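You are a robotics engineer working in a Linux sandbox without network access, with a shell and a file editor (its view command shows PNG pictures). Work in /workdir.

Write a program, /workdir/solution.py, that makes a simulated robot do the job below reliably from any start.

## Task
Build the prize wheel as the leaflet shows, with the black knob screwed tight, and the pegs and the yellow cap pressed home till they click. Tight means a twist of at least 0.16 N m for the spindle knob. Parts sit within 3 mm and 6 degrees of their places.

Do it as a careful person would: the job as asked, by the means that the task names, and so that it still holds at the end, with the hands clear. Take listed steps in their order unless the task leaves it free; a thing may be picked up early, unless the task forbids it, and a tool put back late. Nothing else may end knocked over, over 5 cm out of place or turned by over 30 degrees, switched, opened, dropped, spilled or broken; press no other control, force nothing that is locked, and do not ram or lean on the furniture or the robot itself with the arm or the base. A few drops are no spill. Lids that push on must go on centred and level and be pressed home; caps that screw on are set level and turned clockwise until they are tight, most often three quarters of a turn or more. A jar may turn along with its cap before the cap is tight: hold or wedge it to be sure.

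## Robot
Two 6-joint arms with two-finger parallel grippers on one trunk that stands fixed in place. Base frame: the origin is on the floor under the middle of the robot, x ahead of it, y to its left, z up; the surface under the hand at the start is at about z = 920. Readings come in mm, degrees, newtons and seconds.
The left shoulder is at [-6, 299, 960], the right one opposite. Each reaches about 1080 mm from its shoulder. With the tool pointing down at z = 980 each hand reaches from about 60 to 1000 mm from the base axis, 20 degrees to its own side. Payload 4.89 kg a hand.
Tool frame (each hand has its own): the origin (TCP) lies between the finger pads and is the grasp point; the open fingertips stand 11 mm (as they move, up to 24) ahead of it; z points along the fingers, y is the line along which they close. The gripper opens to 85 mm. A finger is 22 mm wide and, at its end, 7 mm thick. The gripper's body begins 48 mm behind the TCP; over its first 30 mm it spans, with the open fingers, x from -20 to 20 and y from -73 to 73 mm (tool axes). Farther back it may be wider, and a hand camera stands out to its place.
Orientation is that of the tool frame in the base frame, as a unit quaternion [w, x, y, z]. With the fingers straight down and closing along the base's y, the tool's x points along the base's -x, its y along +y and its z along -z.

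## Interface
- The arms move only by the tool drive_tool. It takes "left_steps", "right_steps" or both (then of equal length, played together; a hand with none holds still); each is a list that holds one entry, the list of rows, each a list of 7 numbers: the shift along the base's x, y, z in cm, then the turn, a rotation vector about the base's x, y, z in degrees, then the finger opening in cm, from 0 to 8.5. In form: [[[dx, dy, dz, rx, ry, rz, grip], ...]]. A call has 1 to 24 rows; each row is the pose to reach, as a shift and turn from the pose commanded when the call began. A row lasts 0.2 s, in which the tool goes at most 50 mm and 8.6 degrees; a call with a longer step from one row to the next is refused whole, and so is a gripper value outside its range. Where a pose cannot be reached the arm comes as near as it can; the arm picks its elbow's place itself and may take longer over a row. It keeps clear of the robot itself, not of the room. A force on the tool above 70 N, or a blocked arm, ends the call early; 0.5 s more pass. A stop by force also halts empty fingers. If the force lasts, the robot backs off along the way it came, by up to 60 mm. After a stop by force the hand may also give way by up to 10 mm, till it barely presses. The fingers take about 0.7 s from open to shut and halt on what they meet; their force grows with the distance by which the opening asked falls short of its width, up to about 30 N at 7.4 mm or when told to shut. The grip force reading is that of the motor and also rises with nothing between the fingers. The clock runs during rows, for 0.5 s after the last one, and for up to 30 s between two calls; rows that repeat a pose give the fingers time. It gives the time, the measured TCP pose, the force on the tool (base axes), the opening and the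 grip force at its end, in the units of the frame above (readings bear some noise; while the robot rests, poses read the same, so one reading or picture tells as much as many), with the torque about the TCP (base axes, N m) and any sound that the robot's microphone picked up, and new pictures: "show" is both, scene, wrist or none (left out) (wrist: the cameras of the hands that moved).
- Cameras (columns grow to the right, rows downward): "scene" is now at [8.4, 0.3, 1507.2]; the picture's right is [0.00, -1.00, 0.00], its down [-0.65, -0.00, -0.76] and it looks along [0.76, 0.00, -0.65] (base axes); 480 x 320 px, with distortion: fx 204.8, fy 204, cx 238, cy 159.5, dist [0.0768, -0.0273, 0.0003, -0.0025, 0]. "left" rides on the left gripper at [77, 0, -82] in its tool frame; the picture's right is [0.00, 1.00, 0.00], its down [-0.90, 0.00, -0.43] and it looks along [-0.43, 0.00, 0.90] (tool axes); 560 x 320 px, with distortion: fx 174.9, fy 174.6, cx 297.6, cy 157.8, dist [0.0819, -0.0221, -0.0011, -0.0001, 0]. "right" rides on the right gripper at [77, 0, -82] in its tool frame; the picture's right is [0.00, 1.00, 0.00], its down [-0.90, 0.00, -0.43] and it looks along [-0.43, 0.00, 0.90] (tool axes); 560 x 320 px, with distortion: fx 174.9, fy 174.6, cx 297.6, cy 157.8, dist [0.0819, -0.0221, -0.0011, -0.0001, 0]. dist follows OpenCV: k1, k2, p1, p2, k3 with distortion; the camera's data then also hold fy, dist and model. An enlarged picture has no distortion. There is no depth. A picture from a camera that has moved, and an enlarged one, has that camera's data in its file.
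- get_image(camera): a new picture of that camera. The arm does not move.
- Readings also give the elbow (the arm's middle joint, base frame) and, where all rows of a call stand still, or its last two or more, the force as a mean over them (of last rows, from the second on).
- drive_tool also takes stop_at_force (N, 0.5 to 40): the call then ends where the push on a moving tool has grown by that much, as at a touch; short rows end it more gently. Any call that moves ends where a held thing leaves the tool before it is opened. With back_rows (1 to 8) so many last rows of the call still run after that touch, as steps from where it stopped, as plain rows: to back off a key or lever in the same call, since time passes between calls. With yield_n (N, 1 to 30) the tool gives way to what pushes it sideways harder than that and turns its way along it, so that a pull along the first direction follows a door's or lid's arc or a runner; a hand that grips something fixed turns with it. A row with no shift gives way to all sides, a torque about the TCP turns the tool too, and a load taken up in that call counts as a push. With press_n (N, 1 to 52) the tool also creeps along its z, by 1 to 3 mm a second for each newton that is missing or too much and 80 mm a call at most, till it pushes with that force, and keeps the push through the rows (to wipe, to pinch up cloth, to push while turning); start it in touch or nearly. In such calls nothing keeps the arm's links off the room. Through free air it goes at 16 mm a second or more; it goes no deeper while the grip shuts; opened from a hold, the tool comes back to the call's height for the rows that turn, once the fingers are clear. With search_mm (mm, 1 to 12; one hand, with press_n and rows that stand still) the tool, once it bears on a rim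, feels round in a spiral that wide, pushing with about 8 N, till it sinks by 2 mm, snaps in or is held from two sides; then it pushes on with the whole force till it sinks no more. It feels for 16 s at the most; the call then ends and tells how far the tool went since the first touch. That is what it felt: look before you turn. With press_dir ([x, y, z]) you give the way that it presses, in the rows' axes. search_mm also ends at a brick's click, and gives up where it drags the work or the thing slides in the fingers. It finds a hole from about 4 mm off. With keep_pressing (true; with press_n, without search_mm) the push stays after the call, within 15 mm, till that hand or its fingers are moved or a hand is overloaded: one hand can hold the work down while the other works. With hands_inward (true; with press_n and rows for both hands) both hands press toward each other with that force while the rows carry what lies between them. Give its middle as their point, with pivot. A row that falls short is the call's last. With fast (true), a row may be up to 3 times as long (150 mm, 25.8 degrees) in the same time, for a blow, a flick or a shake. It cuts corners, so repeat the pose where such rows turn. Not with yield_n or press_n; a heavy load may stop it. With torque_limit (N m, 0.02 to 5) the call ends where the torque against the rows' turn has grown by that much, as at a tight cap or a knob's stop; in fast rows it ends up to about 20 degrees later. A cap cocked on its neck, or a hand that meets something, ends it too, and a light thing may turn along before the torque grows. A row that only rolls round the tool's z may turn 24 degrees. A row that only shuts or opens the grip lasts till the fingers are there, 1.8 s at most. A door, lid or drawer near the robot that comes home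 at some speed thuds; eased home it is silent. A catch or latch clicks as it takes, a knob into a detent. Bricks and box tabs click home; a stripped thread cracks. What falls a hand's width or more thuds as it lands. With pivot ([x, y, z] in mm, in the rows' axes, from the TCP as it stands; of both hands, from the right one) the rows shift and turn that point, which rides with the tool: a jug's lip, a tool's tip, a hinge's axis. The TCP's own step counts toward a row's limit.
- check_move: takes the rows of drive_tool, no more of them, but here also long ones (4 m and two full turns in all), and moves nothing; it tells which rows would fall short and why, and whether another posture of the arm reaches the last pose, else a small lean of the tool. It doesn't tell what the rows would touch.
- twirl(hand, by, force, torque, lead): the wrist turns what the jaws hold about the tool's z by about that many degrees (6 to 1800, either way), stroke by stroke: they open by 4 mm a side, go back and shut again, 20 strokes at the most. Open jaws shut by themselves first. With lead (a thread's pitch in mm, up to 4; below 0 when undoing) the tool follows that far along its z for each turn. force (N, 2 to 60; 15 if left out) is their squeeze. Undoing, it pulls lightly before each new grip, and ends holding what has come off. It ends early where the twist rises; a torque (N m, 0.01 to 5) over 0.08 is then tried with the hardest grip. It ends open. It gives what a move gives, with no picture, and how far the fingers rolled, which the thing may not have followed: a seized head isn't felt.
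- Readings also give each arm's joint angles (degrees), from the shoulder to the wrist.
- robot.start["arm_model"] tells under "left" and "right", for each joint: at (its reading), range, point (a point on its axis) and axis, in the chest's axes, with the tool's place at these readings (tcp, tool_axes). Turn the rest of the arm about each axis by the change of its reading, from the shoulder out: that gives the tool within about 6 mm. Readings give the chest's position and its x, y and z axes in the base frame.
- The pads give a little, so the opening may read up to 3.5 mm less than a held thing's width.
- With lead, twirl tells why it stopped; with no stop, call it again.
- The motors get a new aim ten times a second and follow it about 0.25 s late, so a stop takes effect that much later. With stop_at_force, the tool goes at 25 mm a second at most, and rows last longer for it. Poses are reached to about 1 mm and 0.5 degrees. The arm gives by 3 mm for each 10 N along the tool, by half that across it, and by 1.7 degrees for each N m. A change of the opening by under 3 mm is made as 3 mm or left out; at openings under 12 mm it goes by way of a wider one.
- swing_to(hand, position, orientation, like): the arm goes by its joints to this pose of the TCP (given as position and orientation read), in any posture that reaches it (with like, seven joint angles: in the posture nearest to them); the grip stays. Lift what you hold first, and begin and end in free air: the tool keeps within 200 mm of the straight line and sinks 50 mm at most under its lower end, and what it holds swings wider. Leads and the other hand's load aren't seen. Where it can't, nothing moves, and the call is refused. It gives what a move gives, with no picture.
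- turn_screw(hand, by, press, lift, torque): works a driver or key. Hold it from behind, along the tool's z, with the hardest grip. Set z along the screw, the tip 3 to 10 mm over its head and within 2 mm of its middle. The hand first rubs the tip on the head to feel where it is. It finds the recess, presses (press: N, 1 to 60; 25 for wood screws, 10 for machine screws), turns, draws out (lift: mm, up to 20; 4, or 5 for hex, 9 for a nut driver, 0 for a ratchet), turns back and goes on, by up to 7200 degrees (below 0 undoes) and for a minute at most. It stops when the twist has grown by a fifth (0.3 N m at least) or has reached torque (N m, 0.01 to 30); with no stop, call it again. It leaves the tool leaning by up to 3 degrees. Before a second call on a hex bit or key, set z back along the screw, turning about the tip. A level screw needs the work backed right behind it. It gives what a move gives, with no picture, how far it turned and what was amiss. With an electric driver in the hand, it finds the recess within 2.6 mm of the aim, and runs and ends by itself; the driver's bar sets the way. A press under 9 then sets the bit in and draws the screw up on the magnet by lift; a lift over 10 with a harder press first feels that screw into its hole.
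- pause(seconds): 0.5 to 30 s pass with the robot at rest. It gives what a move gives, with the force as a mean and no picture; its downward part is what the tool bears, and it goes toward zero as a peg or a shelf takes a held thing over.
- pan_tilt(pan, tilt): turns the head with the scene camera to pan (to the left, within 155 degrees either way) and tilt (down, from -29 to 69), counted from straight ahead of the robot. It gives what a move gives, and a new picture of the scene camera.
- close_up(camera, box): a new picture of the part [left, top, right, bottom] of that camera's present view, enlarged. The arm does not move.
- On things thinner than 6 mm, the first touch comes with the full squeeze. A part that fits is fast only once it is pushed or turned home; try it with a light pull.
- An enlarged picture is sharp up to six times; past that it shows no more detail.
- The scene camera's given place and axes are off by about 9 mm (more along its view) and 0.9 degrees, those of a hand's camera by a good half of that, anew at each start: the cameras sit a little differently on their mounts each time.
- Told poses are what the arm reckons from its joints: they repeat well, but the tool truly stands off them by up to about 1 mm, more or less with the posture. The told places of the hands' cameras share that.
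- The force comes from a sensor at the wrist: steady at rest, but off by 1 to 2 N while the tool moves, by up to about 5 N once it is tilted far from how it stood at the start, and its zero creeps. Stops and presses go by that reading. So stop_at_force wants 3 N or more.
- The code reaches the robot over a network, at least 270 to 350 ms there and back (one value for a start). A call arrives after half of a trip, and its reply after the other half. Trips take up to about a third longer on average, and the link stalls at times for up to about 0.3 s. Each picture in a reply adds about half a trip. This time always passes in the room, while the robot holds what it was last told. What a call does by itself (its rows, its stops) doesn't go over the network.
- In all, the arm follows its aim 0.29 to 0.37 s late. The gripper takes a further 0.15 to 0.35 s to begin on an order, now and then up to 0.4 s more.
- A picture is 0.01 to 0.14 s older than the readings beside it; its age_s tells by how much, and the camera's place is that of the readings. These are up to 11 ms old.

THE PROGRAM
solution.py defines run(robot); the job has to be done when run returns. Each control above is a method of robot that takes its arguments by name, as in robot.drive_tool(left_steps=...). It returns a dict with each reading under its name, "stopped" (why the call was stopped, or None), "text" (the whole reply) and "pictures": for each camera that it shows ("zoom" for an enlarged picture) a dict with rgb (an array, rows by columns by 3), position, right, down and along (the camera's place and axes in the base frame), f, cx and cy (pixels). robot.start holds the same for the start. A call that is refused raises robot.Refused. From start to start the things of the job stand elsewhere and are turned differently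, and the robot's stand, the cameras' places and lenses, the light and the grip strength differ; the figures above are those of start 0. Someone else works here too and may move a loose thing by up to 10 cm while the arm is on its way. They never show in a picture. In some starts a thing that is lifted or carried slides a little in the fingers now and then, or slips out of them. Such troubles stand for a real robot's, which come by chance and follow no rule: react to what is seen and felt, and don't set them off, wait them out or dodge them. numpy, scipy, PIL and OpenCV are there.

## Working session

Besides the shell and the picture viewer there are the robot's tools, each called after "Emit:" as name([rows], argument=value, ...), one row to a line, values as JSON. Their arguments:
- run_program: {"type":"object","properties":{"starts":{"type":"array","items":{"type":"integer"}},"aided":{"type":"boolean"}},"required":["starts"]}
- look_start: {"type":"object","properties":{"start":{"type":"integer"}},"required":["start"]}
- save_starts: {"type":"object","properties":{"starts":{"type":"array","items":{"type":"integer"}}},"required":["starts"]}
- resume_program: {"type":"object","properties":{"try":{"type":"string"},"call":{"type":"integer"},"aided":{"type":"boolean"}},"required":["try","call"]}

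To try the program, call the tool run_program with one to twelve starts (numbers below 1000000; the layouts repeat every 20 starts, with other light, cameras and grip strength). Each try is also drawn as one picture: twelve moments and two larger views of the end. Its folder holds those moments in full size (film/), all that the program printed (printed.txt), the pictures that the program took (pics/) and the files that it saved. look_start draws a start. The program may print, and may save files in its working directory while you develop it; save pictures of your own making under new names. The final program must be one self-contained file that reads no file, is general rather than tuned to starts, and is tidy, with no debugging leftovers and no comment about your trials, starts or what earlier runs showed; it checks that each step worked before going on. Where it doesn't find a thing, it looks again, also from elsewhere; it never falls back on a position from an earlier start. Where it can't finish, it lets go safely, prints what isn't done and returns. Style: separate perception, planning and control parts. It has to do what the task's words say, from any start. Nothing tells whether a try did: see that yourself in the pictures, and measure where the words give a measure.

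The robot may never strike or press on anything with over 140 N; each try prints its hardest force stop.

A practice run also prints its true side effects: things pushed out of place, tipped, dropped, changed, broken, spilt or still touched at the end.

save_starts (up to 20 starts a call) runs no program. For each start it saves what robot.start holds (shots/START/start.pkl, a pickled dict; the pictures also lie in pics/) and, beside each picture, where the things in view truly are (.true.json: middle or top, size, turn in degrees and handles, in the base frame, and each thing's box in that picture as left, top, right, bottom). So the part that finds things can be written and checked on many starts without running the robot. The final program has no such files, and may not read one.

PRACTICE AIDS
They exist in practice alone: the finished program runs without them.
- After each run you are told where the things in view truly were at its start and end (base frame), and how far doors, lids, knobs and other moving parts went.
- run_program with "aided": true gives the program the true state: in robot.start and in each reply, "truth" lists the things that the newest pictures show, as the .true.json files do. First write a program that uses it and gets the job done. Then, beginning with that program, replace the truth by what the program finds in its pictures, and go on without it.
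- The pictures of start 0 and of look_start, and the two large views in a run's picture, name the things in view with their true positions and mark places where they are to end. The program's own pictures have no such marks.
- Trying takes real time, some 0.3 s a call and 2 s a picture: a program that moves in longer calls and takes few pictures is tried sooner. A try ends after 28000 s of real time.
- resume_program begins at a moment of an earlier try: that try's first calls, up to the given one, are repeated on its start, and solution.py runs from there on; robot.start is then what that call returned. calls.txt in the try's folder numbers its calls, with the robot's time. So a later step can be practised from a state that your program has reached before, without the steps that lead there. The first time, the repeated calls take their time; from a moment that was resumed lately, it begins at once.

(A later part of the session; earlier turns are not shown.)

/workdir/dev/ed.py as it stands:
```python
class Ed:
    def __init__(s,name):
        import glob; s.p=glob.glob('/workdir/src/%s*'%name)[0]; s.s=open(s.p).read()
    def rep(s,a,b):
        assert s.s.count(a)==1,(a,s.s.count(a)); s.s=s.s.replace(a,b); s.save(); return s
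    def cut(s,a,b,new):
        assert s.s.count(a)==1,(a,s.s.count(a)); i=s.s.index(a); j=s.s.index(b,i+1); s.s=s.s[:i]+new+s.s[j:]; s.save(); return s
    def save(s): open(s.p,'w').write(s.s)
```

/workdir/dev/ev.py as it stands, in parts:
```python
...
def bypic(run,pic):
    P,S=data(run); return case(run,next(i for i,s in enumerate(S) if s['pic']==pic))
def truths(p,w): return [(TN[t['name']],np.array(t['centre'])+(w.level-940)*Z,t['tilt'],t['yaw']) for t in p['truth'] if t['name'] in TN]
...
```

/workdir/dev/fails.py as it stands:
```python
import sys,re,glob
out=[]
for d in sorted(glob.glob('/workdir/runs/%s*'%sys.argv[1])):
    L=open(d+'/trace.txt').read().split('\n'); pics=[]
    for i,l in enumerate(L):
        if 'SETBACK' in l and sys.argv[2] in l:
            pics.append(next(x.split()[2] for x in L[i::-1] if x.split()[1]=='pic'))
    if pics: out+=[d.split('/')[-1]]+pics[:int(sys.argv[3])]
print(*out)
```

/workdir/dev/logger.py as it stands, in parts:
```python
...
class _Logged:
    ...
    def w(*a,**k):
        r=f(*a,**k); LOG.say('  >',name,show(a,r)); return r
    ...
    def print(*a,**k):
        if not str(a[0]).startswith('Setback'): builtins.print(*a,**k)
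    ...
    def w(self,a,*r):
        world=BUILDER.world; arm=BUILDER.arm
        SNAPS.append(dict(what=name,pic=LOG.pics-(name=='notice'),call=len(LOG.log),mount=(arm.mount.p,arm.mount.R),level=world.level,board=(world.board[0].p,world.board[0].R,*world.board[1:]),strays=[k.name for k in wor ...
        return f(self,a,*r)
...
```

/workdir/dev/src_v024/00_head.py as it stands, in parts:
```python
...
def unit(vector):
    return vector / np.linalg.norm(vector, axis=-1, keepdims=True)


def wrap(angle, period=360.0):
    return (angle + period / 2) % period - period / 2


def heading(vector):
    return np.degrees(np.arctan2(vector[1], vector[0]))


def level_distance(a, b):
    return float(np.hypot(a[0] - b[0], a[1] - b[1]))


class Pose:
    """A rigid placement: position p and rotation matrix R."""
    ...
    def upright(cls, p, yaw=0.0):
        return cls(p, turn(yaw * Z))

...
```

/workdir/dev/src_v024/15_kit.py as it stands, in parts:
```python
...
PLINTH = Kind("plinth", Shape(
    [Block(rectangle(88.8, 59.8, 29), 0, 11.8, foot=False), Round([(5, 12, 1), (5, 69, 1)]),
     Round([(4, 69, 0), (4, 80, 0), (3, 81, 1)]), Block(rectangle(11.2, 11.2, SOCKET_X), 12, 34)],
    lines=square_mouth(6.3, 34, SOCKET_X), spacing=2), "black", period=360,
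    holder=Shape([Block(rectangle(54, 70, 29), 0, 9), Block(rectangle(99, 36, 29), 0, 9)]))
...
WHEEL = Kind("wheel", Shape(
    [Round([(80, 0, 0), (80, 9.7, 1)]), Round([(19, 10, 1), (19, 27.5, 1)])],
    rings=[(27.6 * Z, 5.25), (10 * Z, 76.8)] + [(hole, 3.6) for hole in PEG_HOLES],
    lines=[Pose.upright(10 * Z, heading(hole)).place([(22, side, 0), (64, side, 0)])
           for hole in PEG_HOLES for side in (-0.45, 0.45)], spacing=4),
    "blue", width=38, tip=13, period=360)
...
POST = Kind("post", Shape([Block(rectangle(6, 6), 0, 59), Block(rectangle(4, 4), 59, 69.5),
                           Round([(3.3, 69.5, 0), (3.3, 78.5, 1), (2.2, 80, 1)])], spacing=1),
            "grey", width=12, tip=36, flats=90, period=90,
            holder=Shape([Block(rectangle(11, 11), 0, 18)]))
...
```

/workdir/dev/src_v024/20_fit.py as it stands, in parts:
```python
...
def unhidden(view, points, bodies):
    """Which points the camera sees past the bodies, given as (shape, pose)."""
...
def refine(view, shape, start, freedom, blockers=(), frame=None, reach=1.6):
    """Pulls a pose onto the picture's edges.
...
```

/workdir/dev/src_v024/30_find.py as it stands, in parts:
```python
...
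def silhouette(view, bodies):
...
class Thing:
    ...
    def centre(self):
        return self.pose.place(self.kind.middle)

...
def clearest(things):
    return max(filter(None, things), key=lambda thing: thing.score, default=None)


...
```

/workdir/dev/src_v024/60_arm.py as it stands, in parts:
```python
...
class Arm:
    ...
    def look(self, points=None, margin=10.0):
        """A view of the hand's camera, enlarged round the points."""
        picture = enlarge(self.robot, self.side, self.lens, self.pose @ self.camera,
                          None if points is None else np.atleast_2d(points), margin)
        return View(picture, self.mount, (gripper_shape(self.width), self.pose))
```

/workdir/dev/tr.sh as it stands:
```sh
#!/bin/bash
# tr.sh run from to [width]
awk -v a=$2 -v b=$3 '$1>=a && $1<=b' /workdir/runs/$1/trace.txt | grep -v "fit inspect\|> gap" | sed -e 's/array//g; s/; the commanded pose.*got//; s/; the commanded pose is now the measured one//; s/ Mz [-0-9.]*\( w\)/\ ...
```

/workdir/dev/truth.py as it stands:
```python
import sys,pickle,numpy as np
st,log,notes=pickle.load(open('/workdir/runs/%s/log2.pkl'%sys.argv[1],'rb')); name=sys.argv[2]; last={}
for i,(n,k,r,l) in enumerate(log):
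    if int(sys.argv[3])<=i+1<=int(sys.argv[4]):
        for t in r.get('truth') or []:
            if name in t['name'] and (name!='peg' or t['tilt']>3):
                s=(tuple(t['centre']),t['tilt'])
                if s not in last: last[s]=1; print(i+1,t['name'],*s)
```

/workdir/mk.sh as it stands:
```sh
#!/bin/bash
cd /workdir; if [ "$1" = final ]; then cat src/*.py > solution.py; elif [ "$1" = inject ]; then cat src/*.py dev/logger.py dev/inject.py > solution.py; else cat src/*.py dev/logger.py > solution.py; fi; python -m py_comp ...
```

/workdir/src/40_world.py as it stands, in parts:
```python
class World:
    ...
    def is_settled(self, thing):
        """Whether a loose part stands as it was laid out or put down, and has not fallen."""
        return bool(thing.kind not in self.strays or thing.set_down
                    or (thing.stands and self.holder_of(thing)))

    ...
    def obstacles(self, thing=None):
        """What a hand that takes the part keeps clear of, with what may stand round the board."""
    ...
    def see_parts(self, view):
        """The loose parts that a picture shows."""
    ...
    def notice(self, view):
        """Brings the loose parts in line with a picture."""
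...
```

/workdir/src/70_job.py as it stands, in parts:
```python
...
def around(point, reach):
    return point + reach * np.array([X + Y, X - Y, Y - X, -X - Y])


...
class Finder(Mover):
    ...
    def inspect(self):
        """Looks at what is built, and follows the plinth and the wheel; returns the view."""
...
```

Emit:
run_program(starts=[46,47,48,49,50,51], aided=true)

```text
start 46: the program ran to its end; ended at 3194 s after 874 calls; force stops 0; side effects: none; picture: runs/024_start46/film.png
truly, at the start (base frame, mm): brass bearing middle [878.0, 272.0, 950.0], turned -90.0 degrees; painted wheel middle [708.0, 307.0, 954.0], turned -90.0 degrees; hub plate middle [878.0, 352.0, 952.0], turned -90.0 degrees; pointer post middle [858.0, -58.0, 980.0], turned -90.0 degrees; pointer arrow middle [854.0, -138.0, 953.0], turned -90.0 degrees; wheel peg middle [643.0, -58.0, 956.0], turned -90.0 degrees; wheel peg middle [643.0, -108.0, 956.0], turned -90.0 degrees; wheel peg middle [643.0, -158.0, 956.0], turned -90.0 degrees; wheel peg middle [698.0, -58.0, 956.0], turned -90.0 degrees; wheel peg middle [698.0, -108.0, 956.0], turned -90.0 degrees; wheel peg middle [698.0, -158.0, 956.0], turned -90.0 degrees; spindle knob middle [773.0, -63.0, 951.0], turned -90.0 degrees; pointer cap middle [773.0, -143.0, 948.0], turned -90.0 degrees; wheel plinth middle [722.0, 102.0, 980.0], turned -90.0 degrees; prize wheel board middle [768.0, 102.0, 939.0], turned -90.0 degrees
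truly, at the end (base frame, mm): brass bearing middle [693.0, 103.0, 962.0], turned -172.0 degrees; painted wheel middle [693.0, 103.0, 986.0], turned -85.0 degrees; hub plate middle [693.0, 103.0, 1004.0], turned -103.0 degrees; pointer post middle [858.0, -58.0, 980.0], turned -90.0 degrees; pointer arrow middle [854.0, -138.0, 953.0], turned -90.0 degrees; wheel peg middle [687.0, 170.0, 989.0], turned -56.0 degrees; wheel peg middle [637.0, 64.0, 989.0], turned -69.0 degrees; wheel peg middle [945.0, -57.0, 932.0], turned -180.0 degrees; wheel peg middle [749.0, 141.0, 989.0], turned -70.0 degrees; wheel peg middle [631.0, 132.0, 989.0], turned -69.0 degrees; wheel peg middle [698.0, 35.0, 989.0], turned -55.0 degrees; spindle knob middle [693.0, 103.0, 1021.0], turned -75.0 degrees; pointer cap middle [773.0, -143.0, 948.0], turned -90.0 degrees; measuring cup middle [739.0, 530.0, 950.0], turned 110.0 degrees; wooden spoon middle [655.0, 743.0, 926.0], turned 86.0 degrees; pie plate middle [760.0, 770.0, 932.0], turned 90.0 degrees
Stopped: no peg is to be seen. Not done: peg, post, arrow, cap
t 3193.7

start 47: the program ran to its end; ended at 1045 s after 432 calls; force stops 0; side effects: none; picture: runs/024_start47/film.png
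truly, at the start (base frame, mm): brass bearing middle [828.0, 222.0, 950.0], turned -90.0 degrees; painted wheel middle [658.0, 257.0, 954.0], turned -90.0 degrees; hub plate middle [828.0, 302.0, 952.0], turned -90.0 degrees; pointer post middle [808.0, -108.0, 980.0], turned -90.0 degrees; pointer arrow middle [804.0, -188.0, 953.0], turned -90.0 degrees; wheel peg middle [593.0, -108.0, 956.0], turned -90.0 degrees; wheel peg middle [593.0, -158.0, 956.0], turned -90.0 degrees; wheel peg middle [593.0, -208.0, 956.0], turned -90.0 degrees; wheel peg middle [648.0, -108.0, 956.0], turned -90.0 degrees; wheel peg middle [648.0, -158.0, 956.0], turned -90.0 degrees; wheel peg middle [648.0, -208.0, 956.0], turned -90.0 degrees; spindle knob middle [723.0, -113.0, 951.0], turned -90.0 degrees; pointer cap middle [723.0, -193.0, 948.0], turned -90.0 degrees; wheel plinth middle [672.0, 52.0, 980.0], turned -90.0 degrees; prize wheel board middle [718.0, 52.0, 939.0], turned -90.0 degrees
truly, at the end (base frame, mm): brass bearing middle [643.0, 52.0, 962.0], turned -76.0 degrees; painted wheel middle [643.0, 53.0, 986.0], turned -4.0 degrees; hub plate middle [643.0, 52.0, 1004.0], turned -18.0 degrees; pointer post middle [745.0, 52.0, 992.0], turned -90.0 degrees; pointer arrow middle [726.0, 53.0, 1016.0], turned -90.0 degrees; wheel peg middle [711.0, 48.0, 989.0], turned -29.0 degrees; wheel peg middle [613.0, 113.0, 989.0], turned -47.0 degrees; wheel peg middle [606.0, -4.0, 989.0], turned -42.0 degrees; wheel peg middle [673.0, -8.0, 989.0], turned 12.0 degrees; wheel peg middle [681.0, 109.0, 989.0], turned -8.0 degrees; wheel peg middle [575.0, 57.0, 989.0], turned -77.0 degrees; spindle knob middle [643.0, 52.0, 1021.0], turned -60.0 degrees; pointer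 cap middle [745.0, 52.0, 1031.0], turned -81.0 degrees; wooden spoon middle [605.0, 693.0, 926.0], turned 86.0 degrees; measuring cup middle [689.0, 480.0, 950.0], turned 110.0 degrees; pie plate middle [710.0, 720.0, 932.0], turned 90.0 degrees
The prize wheel is built.
t 1044.9

start 48: the program ran to its end; ended at 1409 s after 516 calls; force stops 0; side effects: none; picture: runs/024_start48/film.png
truly, at the start (base frame, mm): brass bearing middle [778.0, 222.0, 950.0], turned -90.0 degrees; painted wheel middle [608.0, 257.0, 954.0], turned -90.0 degrees; hub plate middle [778.0, 302.0, 952.0], turned -90.0 degrees; pointer post middle [758.0, -108.0, 980.0], turned -90.0 degrees; pointer arrow middle [754.0, -188.0, 953.0], turned -90.0 degrees; wheel peg middle [543.0, -108.0, 956.0], turned -90.0 degrees; wheel peg middle [543.0, -158.0, 956.0], turned -90.0 degrees; wheel peg middle [543.0, -208.0, 956.0], turned -90.0 degrees; wheel peg middle [598.0, -108.0, 956.0], turned -90.0 degrees; wheel peg middle [598.0, -158.0, 956.0], turned -90.0 degrees; wheel peg middle [598.0, -208.0, 956.0], turned -90.0 degrees; spindle knob middle [673.0, -113.0, 951.0], turned -90.0 degrees; pointer cap middle [673.0, -193.0, 948.0], turned -90.0 degrees; dinner bun middle [790.0, -345.0, 942.0]; wheel plinth middle [622.0, 52.0, 980.0], turned -90.0 degrees; prize wheel board middle [668.0, 52.0, 939.0], turned -90.0 degrees
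truly, at the end (base frame, mm): brass bearing middle [593.0, 52.0, 962.0], turned -120.0 degrees; painted wheel middle [593.0, 52.0, 986.0], turned 90.0 degrees; hub plate middle [593.0, 52.0, 1004.0], turned -108.0 degrees; pointer post middle [793.0, -108.0, 956.0], turned -82.0 degrees; pointer arrow middle [754.0, -188.0, 953.0], turned -90.0 degrees; wheel peg middle [593.0, 120.0, 989.0], turned -42.0 degrees; wheel peg middle [534.0, 19.0, 989.0], turned -75.0 degrees; wheel peg middle [651.0, 18.0, 989.0], turned -75.0 degrees; wheel peg middle [652.0, 86.0, 989.0], turned -64.0 degrees; wheel peg middle [534.0, 86.0, 989.0], turned -106.0 degrees; wheel peg middle [592.0, -16.0, 989.0], turned -89.0 degrees; spindle knob middle [593.0, 52.0, 1021.0], turned 2.0 degrees; pointer cap middle [673.0, -193.0, 948.0], turned -90.0 degrees; measuring cup middle [639.0, 480.0, 950.0], turned 110.0 degrees; wooden spoon middle [555.0, 693.0, 926.0], turned 86.0 degrees; pie plate middle [660.0, 720.0, 932.0], turned 90.0 degrees
Stopped: the post is not where it was. Not done: post, arrow, cap
t 1408.6

start 49: the program ran to its end; ended at 1430 s after 573 calls; force stops 0; side effects: none; picture: runs/024_start49/film.png
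truly, at the start (base frame, mm): brass bearing middle [828.0, 172.0, 950.0], turned -90.0 degrees; painted wheel middle [658.0, 207.0, 954.0], turned -90.0 degrees; hub plate middle [828.0, 252.0, 952.0], turned -90.0 degrees; pointer post middle [808.0, -158.0, 980.0], turned -90.0 degrees; pointer arrow middle [804.0, -238.0, 953.0], turned -90.0 degrees; wheel peg middle [593.0, -158.0, 956.0], turned -90.0 degrees; wheel peg middle [593.0, -208.0, 956.0], turned -90.0 degrees; wheel peg middle [593.0, -258.0, 956.0], turned -90.0 degrees; wheel peg middle [648.0, -158.0, 956.0], turned -90.0 degrees; wheel peg middle [648.0, -208.0, 956.0], turned -90.0 degrees; wheel peg middle [648.0, -258.0, 956.0], turned -90.0 degrees; spindle knob middle [723.0, -163.0, 951.0], turned -90.0 degrees; pointer cap middle [723.0, -243.0, 948.0], turned -90.0 degrees; dinner bun middle [840.0, -395.0, 942.0]; dinner bun middle [841.0, -491.0, 944.0]; wheel plinth middle [672.0, 2.0, 980.0], turned -90.0 degrees
truly, at the end (base frame, mm): brass bearing middle [643.0, 3.0, 962.0], turned -38.0 degrees; painted wheel middle [643.0, 3.0, 986.0], turned 90.0 degrees; hub plate middle [643.0, 3.0, 1004.0], turned -121.0 degrees; pointer post middle [745.0, 2.0, 992.0], turned 180.0 degrees; pointer arrow middle [725.0, 2.0, 1016.0], turned -90.0 degrees; wheel peg middle [643.0, 71.0, 989.0], turned -61.0 degrees; wheel peg middle [584.0, -31.0, 989.0], turned -75.0 degrees; wheel peg middle [701.0, -31.0, 989.0], turned 80.0 degrees; wheel peg middle [702.0, 36.0, 989.0], turned -63.0 degrees; wheel peg middle [584.0, 37.0, 989.0], turned -75.0 degrees; wheel peg middle [643.0, -65.0, 989.0], turned -89.0 degrees; spindle knob middle [643.0, 3.0, 1021.0], turned -68.0 degrees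; pointer cap middle [744.0, 2.0, 1031.0], turned -90.0 degrees; wooden spoon middle [605.0, 643.0, 926.0], turned 86.0 degrees; pie plate middle [710.0, 670.0, 932.0], turned 90.0 degrees; measuring cup middle [689.0, 430.0, 950.0], turned 110.0 degrees
The prize wheel is built.
t 1430.2

start 50: the program ran to its end; ended at 806 s after 377 calls; force stops 0; side effects: none; picture: runs/024_start50/film.png
truly, at the start (base frame, mm): brass bearing middle [878.0, 122.0, 950.0], turned -90.0 degrees; painted wheel middle [708.0, 157.0, 954.0], turned -90.0 degrees; hub plate middle [878.0, 202.0, 952.0], turned -90.0 degrees; pointer post middle [858.0, -208.0, 980.0], turned -90.0 degrees; pointer arrow middle [854.0, -288.0, 953.0], turned -90.0 degrees; wheel peg middle [643.0, -208.0, 956.0], turned -90.0 degrees; wheel peg middle [643.0, -258.0, 956.0], turned -90.0 degrees; wheel peg middle [643.0, -308.0, 956.0], turned -90.0 degrees; wheel peg middle [698.0, -208.0, 956.0], turned -90.0 degrees; wheel peg middle [698.0, -258.0, 956.0], turned -90.0 degrees; wheel peg middle [698.0, -308.0, 956.0], turned -90.0 degrees; spindle knob middle [773.0, -213.0, 951.0], turned -90.0 degrees; pointer cap middle [773.0, -293.0, 948.0], turned -90.0 degrees
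truly, at the end (base frame, mm): brass bearing middle [693.0, -48.0, 962.0], turned -98.0 degrees; painted wheel middle [693.0, -48.0, 986.0], turned -91.0 degrees; hub plate middle [693.0, -48.0, 1004.0], turned -121.0 degrees; pointer post middle [795.0, -48.0, 992.0], turned -90.0 degrees; pointer arrow middle [776.0, -48.0, 1017.0], turned -90.0 degrees; wheel peg middle [694.0, 20.0, 990.0], turned -61.0 degrees; wheel peg middle [634.0, -81.0, 989.0], turned -75.0 degrees; wheel peg middle [751.0, -82.0, 989.0], turned -74.0 degrees; wheel peg middle [752.0, -14.0, 989.0], turned -76.0 degrees; wheel peg middle [692.0, -115.0, 989.0], turned -91.0 degrees; spindle knob middle [693.0, -48.0, 1021.0], turned -66.0 degrees; pointer cap middle [795.0, -48.0, 1031.0], turned -90.0 degrees; wooden spoon middle [655.0, 593.0, 926.0], turned 86.0 degrees; pie plate middle [760.0, 620.0, 932.0], turned 90.0 degrees; measuring cup middle [739.0, 380.0, 950.0], turned 110.0 degrees
The prize wheel is built.
t 806.0

start 51: the program ran to its end; ended at 1402 s after 529 calls; force stops 0; side effects: none; picture: runs/024_start51/film.png
truly, at the start (base frame, mm): brass bearing middle [778.0, 322.0, 950.0], turned -90.0 degrees; painted wheel middle [608.0, 357.0, 954.0], turned -90.0 degrees; hub plate middle [778.0, 402.0, 952.0], turned -90.0 degrees; pointer post middle [758.0, -8.0, 980.0], turned -90.0 degrees; pointer arrow middle [754.0, -88.0, 953.0], turned -90.0 degrees; wheel peg middle [543.0, -8.0, 956.0], turned -90.0 degrees; wheel peg middle [543.0, -58.0, 956.0], turned -90.0 degrees; wheel peg middle [543.0, -108.0, 956.0], turned -90.0 degrees; wheel peg middle [598.0, -8.0, 956.0], turned -90.0 degrees; wheel peg middle [598.0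, -58.0, 956.0], turned -90.0 degrees; wheel peg middle [598.0, -108.0, 956.0], turned -90.0 degrees; spindle knob middle [673.0, -13.0, 951.0], turned -90.0 degrees; pointer cap middle [673.0, -93.0, 948.0], turned -90.0 degrees; wheel plinth middle [622.0, 152.0, 980.0], turned -90.0 degrees; prize wheel board middle [668.0, 152.0, 939.0], turned -90.0 degrees
truly, at the end (base frame, mm): brass bearing middle [593.0, 152.0, 962.0], turned 96.0 degrees; painted wheel middle [593.0, 152.0, 986.0], turned -90.0 degrees; hub plate middle [593.0, 152.0, 1004.0], turned -122.0 degrees; pointer post middle [695.0, 152.0, 992.0], turned -91.0 degrees; pointer arrow middle [676.0, 152.0, 1016.0], turned -90.0 degrees; wheel peg middle [651.0, 118.0, 989.0], turned 89.0 degrees; wheel peg middle [534.0, 187.0, 990.0], turned -69.0 degrees; wheel peg middle [592.0, 85.0, 989.0], turned -61.0 degrees; wheel peg middle [652.0, 186.0, 989.0], turned -55.0 degrees; wheel peg middle [593.0, 220.0, 989.0], turned -60.0 degrees; wheel peg middle [534.0, 119.0, 989.0], turned -75.0 degrees; spindle knob middle [593.0, 152.0, 1021.0], turned -82.0 degrees; pointer cap middle [695.0, 152.0, 1031.0], turned -64.0 degrees; measuring cup middle [639.0, 580.0, 950.0], turned 110.0 degrees; wooden spoon middle [555.0, 793.0, 926.0], turned 86.0 degrees; pie plate middle [660.0, 820.0, 932.0], turned 90.0 degrees
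The prize wheel is built.
t 1402.3
```

```bash
cd /workdir/dev; python summ.py 024 | cut -c1-900
```

```text
024_start46 t 3193.7 clicks 19 24 30 30 19 | Mz -0.15 -0.16 | aims bwhkpppppppp | searches 0 | heard []
     27 SLIDE | 27 bearing slid in fingers | 30 DROP bearing 6 11 | 63 DROP wheel lift | 277 SOFT | 285 peg is not home | 330 DROP peg lift | 351 SOFT | 359 peg is not home | 409 SOFT | 420 peg is not home | 434 peg is not where it was | 521 no peg is to be seen | 569 peg is not where it was | 633 peg is not where it was | 694 no peg is to be seen | 745 peg is not where it was | 812 peg is not where it was | 873 no peg is to be seen
     wheel [693.0, 103.0, 986.0] tilt 0 post [858.0, -58.0, 980.0] tilt 0 arrow [854.0, -138.0, 953.0] tilt 0 cap [773.0, -143.0, 948.0] tilt 0
024_start47 t 1044.9 clicks 24 19 19 24 24 30 24 | Mz -0.17 -0.23 | aims bhkppppppppac | searches 1 | heard []
     45 DROP bearing lift | 78 SLIDE | 78 wheel slid in fingers | 92 DROP wheel 10 13 | 135 DROP knob lift | 202 SLIDE | 202 peg slid in fingers | 260 DROP peg lift | 278 DROP peg lift | 352 DROP peg lift
     wheel [643.0, 53.0, 986.0] tilt 0 post [745.0, 52.0, 992.0] tilt 0 arrow [726.0, 53.0, 1016.0] tilt 2 cap [745.0, 52.0, 1031.0] tilt 0
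024_start48 t 1408.6 clicks 19 30 24 30 30 19 | Mz -0.25 | aims bwhkpppppppp | searches 0 | heard []
     86 DROP knob 5 13 | 152 DROP peg lift | 188 DROP peg lift | 226 SLIDE | 226 peg slid in fingers | 299 SLIDE | 299 peg slid in fingers | 314 DROP peg 8 11 | 337 peg is stuck | 357 SLIDE | 357 peg slid in fingers | 389 DROP post lift | 390 post shifted in fingers | 394 DROP post 3 13 | 409 post is not where it was | 419 post is not where it was | 424 post is not where it was | 437 post is not where it was | 450 post is not where it was | 463 post is not where it was | 476 post is not where it was | 489 post is not where it was | 502 post is not where it was | 515 post is not where it was
     wheel [593.0, 52.0, 986.0] tilt 0 post [793.0, -108.0, 956.0] tilt 109 arrow [754.0, -188.0, 953.0] tilt 0 cap [673.0, -193.0, 948.0] tilt 0
024_start49 t 1430.2 clicks 32 30 30 24 24 24 14 | Mz -0.28 | aims bwhkpppppppac | searches 2 | heard []
     43 DROP bearing 1 15 | 63 DROP bearing 2 6 | 122 DROP wheel 3 6 | 272 DROP peg 0 14 | 293 SOFT | 394 DROP peg 6 16 | 433 DROP post 1 13 | 445 post is not where it was | 498 DROP arrow lift | 516 SLIDE | 516 arrow slid in fingers | 531 DROP arrow 2 13
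     wheel [643.0, 3.0, 986.0] tilt 0 post [745.0, 2.0, 992.0] tilt 1 arrow [725.0, 2.0, 1016.0] tilt 3 cap [744.0, 2.0, 1031.0] tilt 1
024_start50 t 806.0 clicks 24 14 19 24 24 30 19 | Mz -0.07 -0.24 | aims bwhkpppppppac | searches 0 | heard []
     42 DROP wheel 6 24 | 153 DROP peg lift | 207 DROP peg lift | 281 DROP peg lift | 319 DROP post lift | 320 post shifted in fingers
     wheel [693.0, -48.0, 986.0] tilt 0 post [795.0, -48.0, 992.0] tilt 0 arrow [776.0, -48.0, 1017.0] tilt 2 cap [795.0, -48.0, 1031.0] tilt 0
024_start51 t 1402.3 clicks 30 24 24 30 19 19 30 | Mz -0.17 -0.24 | aims bwhkpppppppac | searches 1 | heard []
     27 DROP bearing 4 15 | 65 SLIDE | 65 wheel slid in fingers | 68 DROP wheel 5 13 | 198 DROP peg lift | 236 DROP peg lift | 254 DROP peg 6 15 | 266 peg is out of reach or hemmed in | 288 peg is out of reach or hemmed in | 297 DROP peg lift | 309 peg is out of reach or hemmed in | 338 DROP peg 2 19 | 362 peg is not where it was | 466 DROP arrow 7 15 | 500 DROP cap 8 15
     wheel [593.0, 152.0, 986.0] tilt 0 post [695.0, 152.0, 992.0] tilt 0 arrow [676.0, 152.0, 1016.0] tilt 2 cap [695.0, 152.0, 1031.0] tilt 0
```

```bash
cd /workdir/dev; python fails.py 024 "not where" 3; ./tr.sh 024_start48 398 424 170 | grep -v "^[0-9]* [a-z_/]* [lr] \[\|fit fi" | cut -c1-130; python show.py $(python fails.py 024 "not where" 2) --raw=1 --cols=3 --k=0.8
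```

```text
024_start46 108 165 191 024_start48 95 100 103 024_start49 110 024_start51 94
400 pic 90 right follow_up/inspect
401 pic 91 right follow_up
401 > fit_on_seat None
403 pic 92 right follow_up/survey
403 > notice post(716,358,948)l90/0.60 cap(672,-193,948)l0/0.72 arrow(755,-188,953)l0/0.70
403 > plan_grip ('post', None)
406 pic 93 left approach/use/inspect
408 pic 94 left fetch/approach
408 > notice post(716,358,948)l90/0.60 cap(672,-193,948)l0/0.72 arrow(755,-188,953)l0/0.70
409 pic 95 left fetch/approach/measure
409 !!! SETBACK the post is not where it was
411 pic 96 left choose/search/survey
411 > notice cap(672,-193,948)l0/0.72 arrow(756,-188,952)l0/0.74
414 pic 97 right search/use/inspect
416 pic 98 right choose/search/survey
416 > notice post(756,-114,980)l0/0.44 cap(672,-194,948)l0/0.66 arrow(754,-189,953)l0/0.72
416 > plan_grip ('post', 'r y0 t0 s0 gap7 direct')
418 pic 99 right fetch/approach
418 > notice post(756,-114,980)l0/0.44 cap(672,-193,948)l0/0.74 arrow(755,-188,953)l0/0.76
419 pic 100 right fetch/approach/measure
419 !!! SETBACK the post is not where it was
421 pic 101 right choose/search/survey
421 > notice post(756,-114,980)l0/0.45 cap(672,-193,948)l0/0.62 arrow(754,-188,953)l0/0.74
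421 > plan_grip ('post', 'r y0 t0 s0 gap7 direct')
423 pic 102 right fetch/approach
423 > notice post(756,-114,980)l0/0.45 cap(672,-193,948)l0/0.74 arrow(756,-187,953)l0/0.75
424 pic 103 right fetch/approach/measure
424 !!! SETBACK the post is not where it was
```

View /workdir/a.png

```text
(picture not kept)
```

```bash
cd /workdir/dev; python - <<'EOF'
from ed import Ed
e=Ed('30')
e.rep('POST: (0, 75, 90)}','POST: (0, 75, 90, 107)}')
e.rep('''def fit_wheel(view''','''def facing(wheel, other):
    """Of the two poses of the wheel that look alike, the one that is turned more like another."""
    return wheel @ Pose.upright(0 * Z, 180 * (abs(wrap(wheel.yaw - other.yaw)) > 90))


def fit_wheel(view''')
e=Ed('40')
e.rep('''        if abs(wrap(pose.yaw - [*before, self.built[0].pose][0].yaw)) > 90:
            pose = pose @ Pose.upright(0 * Z, 180)
        return Thing(WHEEL, pose)
''','''        return Thing(WHEEL, facing(pose, before[0] if before else self.built[0].pose))
''')
e.rep('''        best = clearest(thing for thing in things if thing and thing.score > 0.43
''','''        best = clearest(thing for thing in things if thing and self.is_credible(thing, 0.43)
''')
e.rep('''        settled = silhouette(view, [thing.body for thing in self.loose if self.is_settled(thing)])
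''','''        settled = silhouette(view, [thing.body for thing in self.loose if self.is_settled(thing)
                                    and (thing.score > 0.6 or thing.kind not in self.strays)])
''')
e.cut('''        return clearest([best] + [thing''','''    def see_small_parts''','''        least = 0.53 if kinds[0].colour == "grey" else 0.4     # much else is grey, too
        things = [thing for thing in things if thing and self.is_credible(thing, least)
                  and unhidden(view, thing.points, view.hand).mean() > 0.75]
        return clearest([best, *things])

    def is_credible(self, thing, least):
        """Whether a find scores enough; that is more where one like it was ruled out before."""
        doubts = sum(other.kind is thing.kind and np.linalg.norm(other.centre - thing.centre) < 15
                     for other in self.ruled_out)
        return thing.score > least + 0.05 * doubts

''')
e=Ed('55')
e.rep('''        for spot, spare in spots:
            hand, facing = Pose(spot - foot, R), R @ axis @ unit(spot - reach.base)
            cost = 0.008 * (level_distance(spot, near) + level_distance(spot, plinth))
            options.append((cost + 0.1 * max(50 - spare, 0) + 3 * facing, hand))
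''','''        askew = (kind is WHEEL) * abs(wrap(heading(R @ held.pose.R[:, 0]) - plinth.yaw))
        for spot, spare in spots:
            way = level_distance(spot, near) + level_distance(spot, plinth.p)
            outward = R @ axis @ unit(spot - reach.base)
            cost = 0.008 * way + 0.1 * max(50 - spare, 0) + 3 * outward + 0.05 * askew
            options.append((cost, Pose(spot - foot, R)))
''')
e.rep('world.built[0].pose.p, world.obstacles()','world.built[0].pose, world.obstacles()')
e=Ed('70')
e.rep('''        world.holders = [Thing(PLINTH, match.pose)]
''','''        world.holders = [Thing(PLINTH, match.pose)]
        world.loose[0].pose = facing(world.loose[0].pose, match.pose)
''')
e.rep('''        before = [(x, -width / 2 - 90) for x, _ in thirds]
        for places, yaw in ((halves, 0), (thirds, 150), (before, 0), (thirds, -75), (thirds, 75)):
''','''        before, behind = ([(x, y) for x, _ in thirds] for y in (-width / 2 - 90, width / 2))
        for places, yaw in ((halves, 0), (thirds, 150), (before, 0), (thirds, -75), (thirds, 75),
                            (behind, 90)):
''')
e.rep('''            world.ruled_out.append(thing)
''','''            world.ruled_out.append(thing)
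            world.notice(self.arm.look(around(thing.centre, 70), 15))
''')
e.rep('''        view = self.inspect()
        match = refine(''','''        view = self.inspect()
        if kind is WHEEL:
            thing.pose = facing(thing.pose, carrier.pose)
        match = refine(''')
EOF
python - <<'EOF'
import os; os.chdir('/workdir/dev')
from ev import *
for r,pics in [('024_start48',[92,98,99,101,102]),('024_start49',[108,109]),('024_start51',[93])]:
  for pic in pics:
    try: s,w,v,p=bypic(r,pic)
    except StopIteration: print(r,pic,'-'); continue
    w.loose=[t for t in w.loose if t.kind is not POST]
    print(r[-2:],pic,[(t.kind.name,t.centre.round().tolist(),round(t.pose.lean),round(t.score,2)) for t in w.see_parts(v) if t.kind in w.strays and t.kind.colour=='grey'],'| truth',[(t[0],t[1].round().tolist(),t[2]) for t in truths(p,w) if t[2]>20])
EOF
```

```text
48 92 [('post', [717.0, 358.0, 949.0], 90, 0.6)] | truth [('post', [793.0, -108.0, 956.0], 109)]
48 98 [('post', [756.0, -114.0, 980.0], 0, 0.44)] | truth [('post', [793.0, -108.0, 956.0], 109)]
48 99 [('post', [788.0, -110.0, 964.0], 111, 0.64)] | truth [('post', [793.0, -108.0, 956.0], 109)]
48 101 [('post', [756.0, -114.0, 980.0], 0, 0.45)] | truth [('post', [793.0, -108.0, 956.0], 109)]
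48 102 [] | truth [('post', [793.0, -108.0, 956.0], 109)]
49 108 [('post', [811.0, -203.0, 948.0], 90, 0.77)] | truth [('post', [805.0, -197.0, 963.0], 93)]
49 109 [] | truth [('post', [805.0, -197.0, 963.0], 93)]
51 93 [('peg', [665.0, 26.0, 955.0], 3, 1.0), ('peg', [598.0, -112.0, 955.0], 0, 0.49)] | truth [('peg', [674.0, 23.0, 946.0], 90)]
```

```bash
cd /workdir/dev; ./tr.sh 024_start51 258 312 150 | grep "plan_grip\|measure \|SETBACK\|DROP" | cut -c1-120; python truth.py 024_start51 peg 255 320 | tail -8; ./tr.sh 024_start48 331 337 150 | grep -v "fit \|notice"; ./tr.sh 024_start48 386 395 150| grep -v "fit \|notice"
```

```text
263 > plan_grip ('peg', 'l y90 t120 s-20 gap7 ')
266 > measure ('peg', ([560.9, 72.3, 954.7]), 'lean', 0, -131)
266 > plan_grip ('peg', None)
266 !!! SETBACK the peg is out of reach or hemmed in
266 > plan_grip ('peg', None)
266 > plan_grip ('peg', 'l y330 t0 s0 gap7 direct')
269 > measure ('peg', ([598.6, -58.5, 954.7]), 'lean', 0, 103)
285 > plan_grip ('peg', 'l y255 t0 s-7 gap7 ')
288 > measure ('peg', ([560.9, 72.5, 954.7]), 'lean', 0, -124)
288 > plan_grip ('peg', None)
288 !!! SETBACK the peg is out of reach or hemmed in
288 > plan_grip ('peg', None)
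288 > plan_grip ('peg', 'l y330 t0 s0 gap7 direct')
291 > measure ('peg', ([543.9, -58.4, 954.7]), 'lean', 1, 133)
297 ### DROP peg lift
300 !!! SETBACK the peg has slipped out of the fingers
306 > plan_grip ('peg', 'l y60 t0 s7 gap7 ')
309 > measure ('peg', ([560.9, 72.5, 954.7]), 'lean', 0, -86)
309 > plan_grip ('peg', None)
309 !!! SETBACK the peg is out of reach or hemmed in
309 > plan_grip ('peg', None)
309 > plan_grip ('peg', 'l y330 t0 s0 gap7 direct')
312 > measure ('peg', ([543.6, -58.3, 954.7]), 'lean', 1, 132)
331 insert r [653.8, 17.9, 1022.9] F [-0.9, -0.1, 0.1] w 13.2 
332 insert/click_in/lower r [653.8, 18.0, 1020.2] F [-3.4, 0.6, 0.6] w 13.2 {'saf': 6.0} TOUCH 
333 click_in/push/press r [653.5, 18.0, 1017.8] F [-2.7, 0.8, 12.4] w 13.2 {'press_n': 14.0} 
334 insert/lift/unload r [653.7, 18.1, 1017.9] F [-1.5, 1.5, 6.5] w 13.2 
335 insert/lift r [653.8, 18.1, 1023.6] F [-0.6, 0.0, 1.1] w 12.7 {'saf': 10.0} TOUCH 
336 give_up_hold/let_go/set_opening r [653.8, 18.1, 1023.6] F [0.0, -0.5, 0.3] w 23.7 
337 give_up_hold/let_go/lift_clear r [653.8, 18.1, 1087.0] F [-0.1, -0.8, -1.0] w 23.7 
337 !!! SETBACK the peg is stuck
386 fetch/take/set_opening r [759.1, -107.9, 1001.2] F [-0.7, 0.6, 0.2] w 12.0 
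387 fetch/lift r [759.0, -108.1, 1024.9] F [0.1, -0.5, -1.2] w 12.0 {'saf': 10.0} 
388 fetch/lift r [759.0, -108.1, 1024.8] F [0.3, -0.5, -0.7] w 23.7 
389 fetch/lift r [758.9, -108.1, 1024.8] F [0.1, -0.2, -0.6] w 8.0 
389 ### DROP post lift
390 lift/check_hold/set_opening r [758.9, -108.1, 1024.8] F [0.2, -0.4, -0.7] w 8.0 
390 !!! SETBACK the post has shifted in the fingers
391 lift r [758.8, -108.2, 1048.4] F [0.0, -0.2, -1.2] w 8.0 {'saf': 10.0} 
392 pic 89 right set_down
392 > measure_held False
392 > plan_rest (([ 687., -94., 1001.]), ([ 0.01, 0.01, -1. ]))
393 set_down/travel r [687.4, -93.6, 1109.6] F [0.3, -0.3, -0.4] w 19.6 
394 set_down/travel r [687.5, -94.3, 1109.3] F [-0.2, 0.3, -0.6] w 0.0 
394 ### DROP post 3 13
395 travel/check_hold/set_opening r [687.5, -94.3, 1109.3] F [0.0, 0.2, -0.7] w 0.0 
```

```bash
cd /workdir/dev; python - <<'EOF'
from ed import Ed
Ed('30').rep('if not ground - 2 < lowest < ground + 9:','if not ground - 2 < lowest < ground + 19:    # it may lie on holders, but no higher')
EOF
cd ..; ./mk.sh final; awk 'length>100{print FILENAME":"FNR": "$0}' src/*.py | cut -c1-175; python - <<'EOF'
import ast,re
s=open('/workdir/solution.py').read(); t=ast.parse(s)
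names=[n.name for n in ast.walk(t) if isinstance(n,(ast.FunctionDef,ast.ClassDef))]+[x.id for n in t.body if isinstance(n,ast.Assign) for x in ast.walk(n.targets[0]) if isinstance(x,ast.Name)]+[a.asname or a.name for n in t.body if isinstance(n,(ast.Import,ast.ImportFrom)) for a in n.names]
print('unused',[n for n in names if len(re.findall(r'\b%s\b'%re.escape(n),s))<2])
for f in ast.walk(t):
    if isinstance(f,ast.FunctionDef):
        st={x.id for x in ast.walk(f) if isinstance(x,ast.Name) and isinstance(x.ctx,ast.Store)}|{a.arg for a in f.args.args}; ld={x.id for x in ast.walk(f) if isinstance(x,ast.Name) and isinstance(x.ctx,ast.Load)}
        if st-ld-{'_','self'}: print(f.name,st-ld-{'_','self'})
EOF
```

```text
2360 solution.py
src/15_kit.py:45: BEARING = Kind("bearing", Shape([Round([(15, 0.4, 1), (15, 19.6, 1)])], rings=[(0 * Z, 5.6), (20 * Z, 5.6)]),
src/15_kit.py:70: CAP = Kind("cap", Shape([Round([(9, 0, 1), (9, 10.5, 1), (9, 14, 1), (5, 17, 0)])], rings=[(0 * Z, 3.7)], spacing=1),
src/20_fit.py:69:         near = ((local >= shape.hull.min(0)) & (local <= shape.hull.max(0))).all(-1) & clear[:, None]
src/30_find.py:13: SECTOR_FACES = [Block([(0, 0)] + [(turn((60 * k + by) * Z) @ (76 * X))[:2] for by in range(-30, 31, 10)],
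src/30_find.py:226:     leans = {ARROW: (0, 20, 40), PLATE: (0, 20, 45), BEARING: (0, 25, 90), PEG: (0, 60, 90, 112, 180),
src/30_find.py:392:     pads = Pose(hand.place(pad_middle(kind.width)), np.stack([ahead, across, np.cross(ahead, across)], 1))
src/30_find.py:396:     matches = [refine(view, kind.shape, first, (4, 1, 0, 0, 3, 0), frame=pads) for first in (pose, start)]
src/40_world.py:35:         fences = [Block(rectangle(200, width, way * (length / 2 + 250)), -20, 70) for way in (-1, 1)]
src/40_world.py:40:         holders = [(holder.kind.holder, holder.pose) for holder in self.holders if holder is not own]
src/40_world.py:78:                      if height < thing.centre[2] - 1 and outside(thing.centre) < 0), thing.pose.p[2])
src/55_plan.py:54:         return (R @ turn(-90 * Y) @ turn(90 * Z) if self.endwise else R) @ hand_rotation(self.yaw, self.tilt)
src/55_plan.py:82:     return int(((np.abs(x) < 11) & (z < fingertip(width) - margin) & (z > fingertip(width) - 36)).sum())
src/55_plan.py:251:     spots = list(free_spots(world, np.linalg.norm((kind.shape.hull - kind.middle)[:, :2 + lying], axis=1).max()))
src/55_plan.py:286:     """A hand pose from which its camera sees the target that far off, in a direction of the tool."""
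src/55_plan.py:298:         rays = thing.points[::4, None] + np.linspace(0.05, 1, 25)[:, None] * (eye - thing.points[::4, None])
src/55_plan.py:303:                     if room(hand.shifted(rise * Z), 85, world.obstacles()) > 8), None) for hand in hands]
src/60_arm.py:30:         pixels = [lens["cx"], lens["cy"]] + lens["f"] * flat * (1 + k1 * squared + k2 * squared ** 2)
src/60_arm.py:120:             self.aim = Pose(self.aim.p + share * (pose.p - self.aim.p), turn(share * drift) @ self.aim.R)
src/70_job.py:323:         if arm.move(hand.shifted(-overshoot * Z), step=3.0 if overshoot else 5.0, stop_at_force=5.0):
src/70_job.py:375:             thing = Thing(held.kind, Pose.upright([*pose.p[:2], world.level], pose.yaw), set_down=True)
src/70_job.py:391:         """Looks where a part was lost. If that rests on its own place, grips it and returns that."""
src/70_job.py:494:         """Sets the knob on the thread and turns it clockwise, stroke by stroke, until it is tight."""
src/70_job.py:538:                 arm.move(seat.shifted((step.depth + 3) * Z) @ self.holding.pose.inverse(), step=15.0)
src/70_job.py:628:         print(f"Stopped: {trouble}. Not done:", ", ".join(step.kind.name for step in left) or "parking")
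unused ['run', '__matmul__', '__add__']
edges {'eye'}
```

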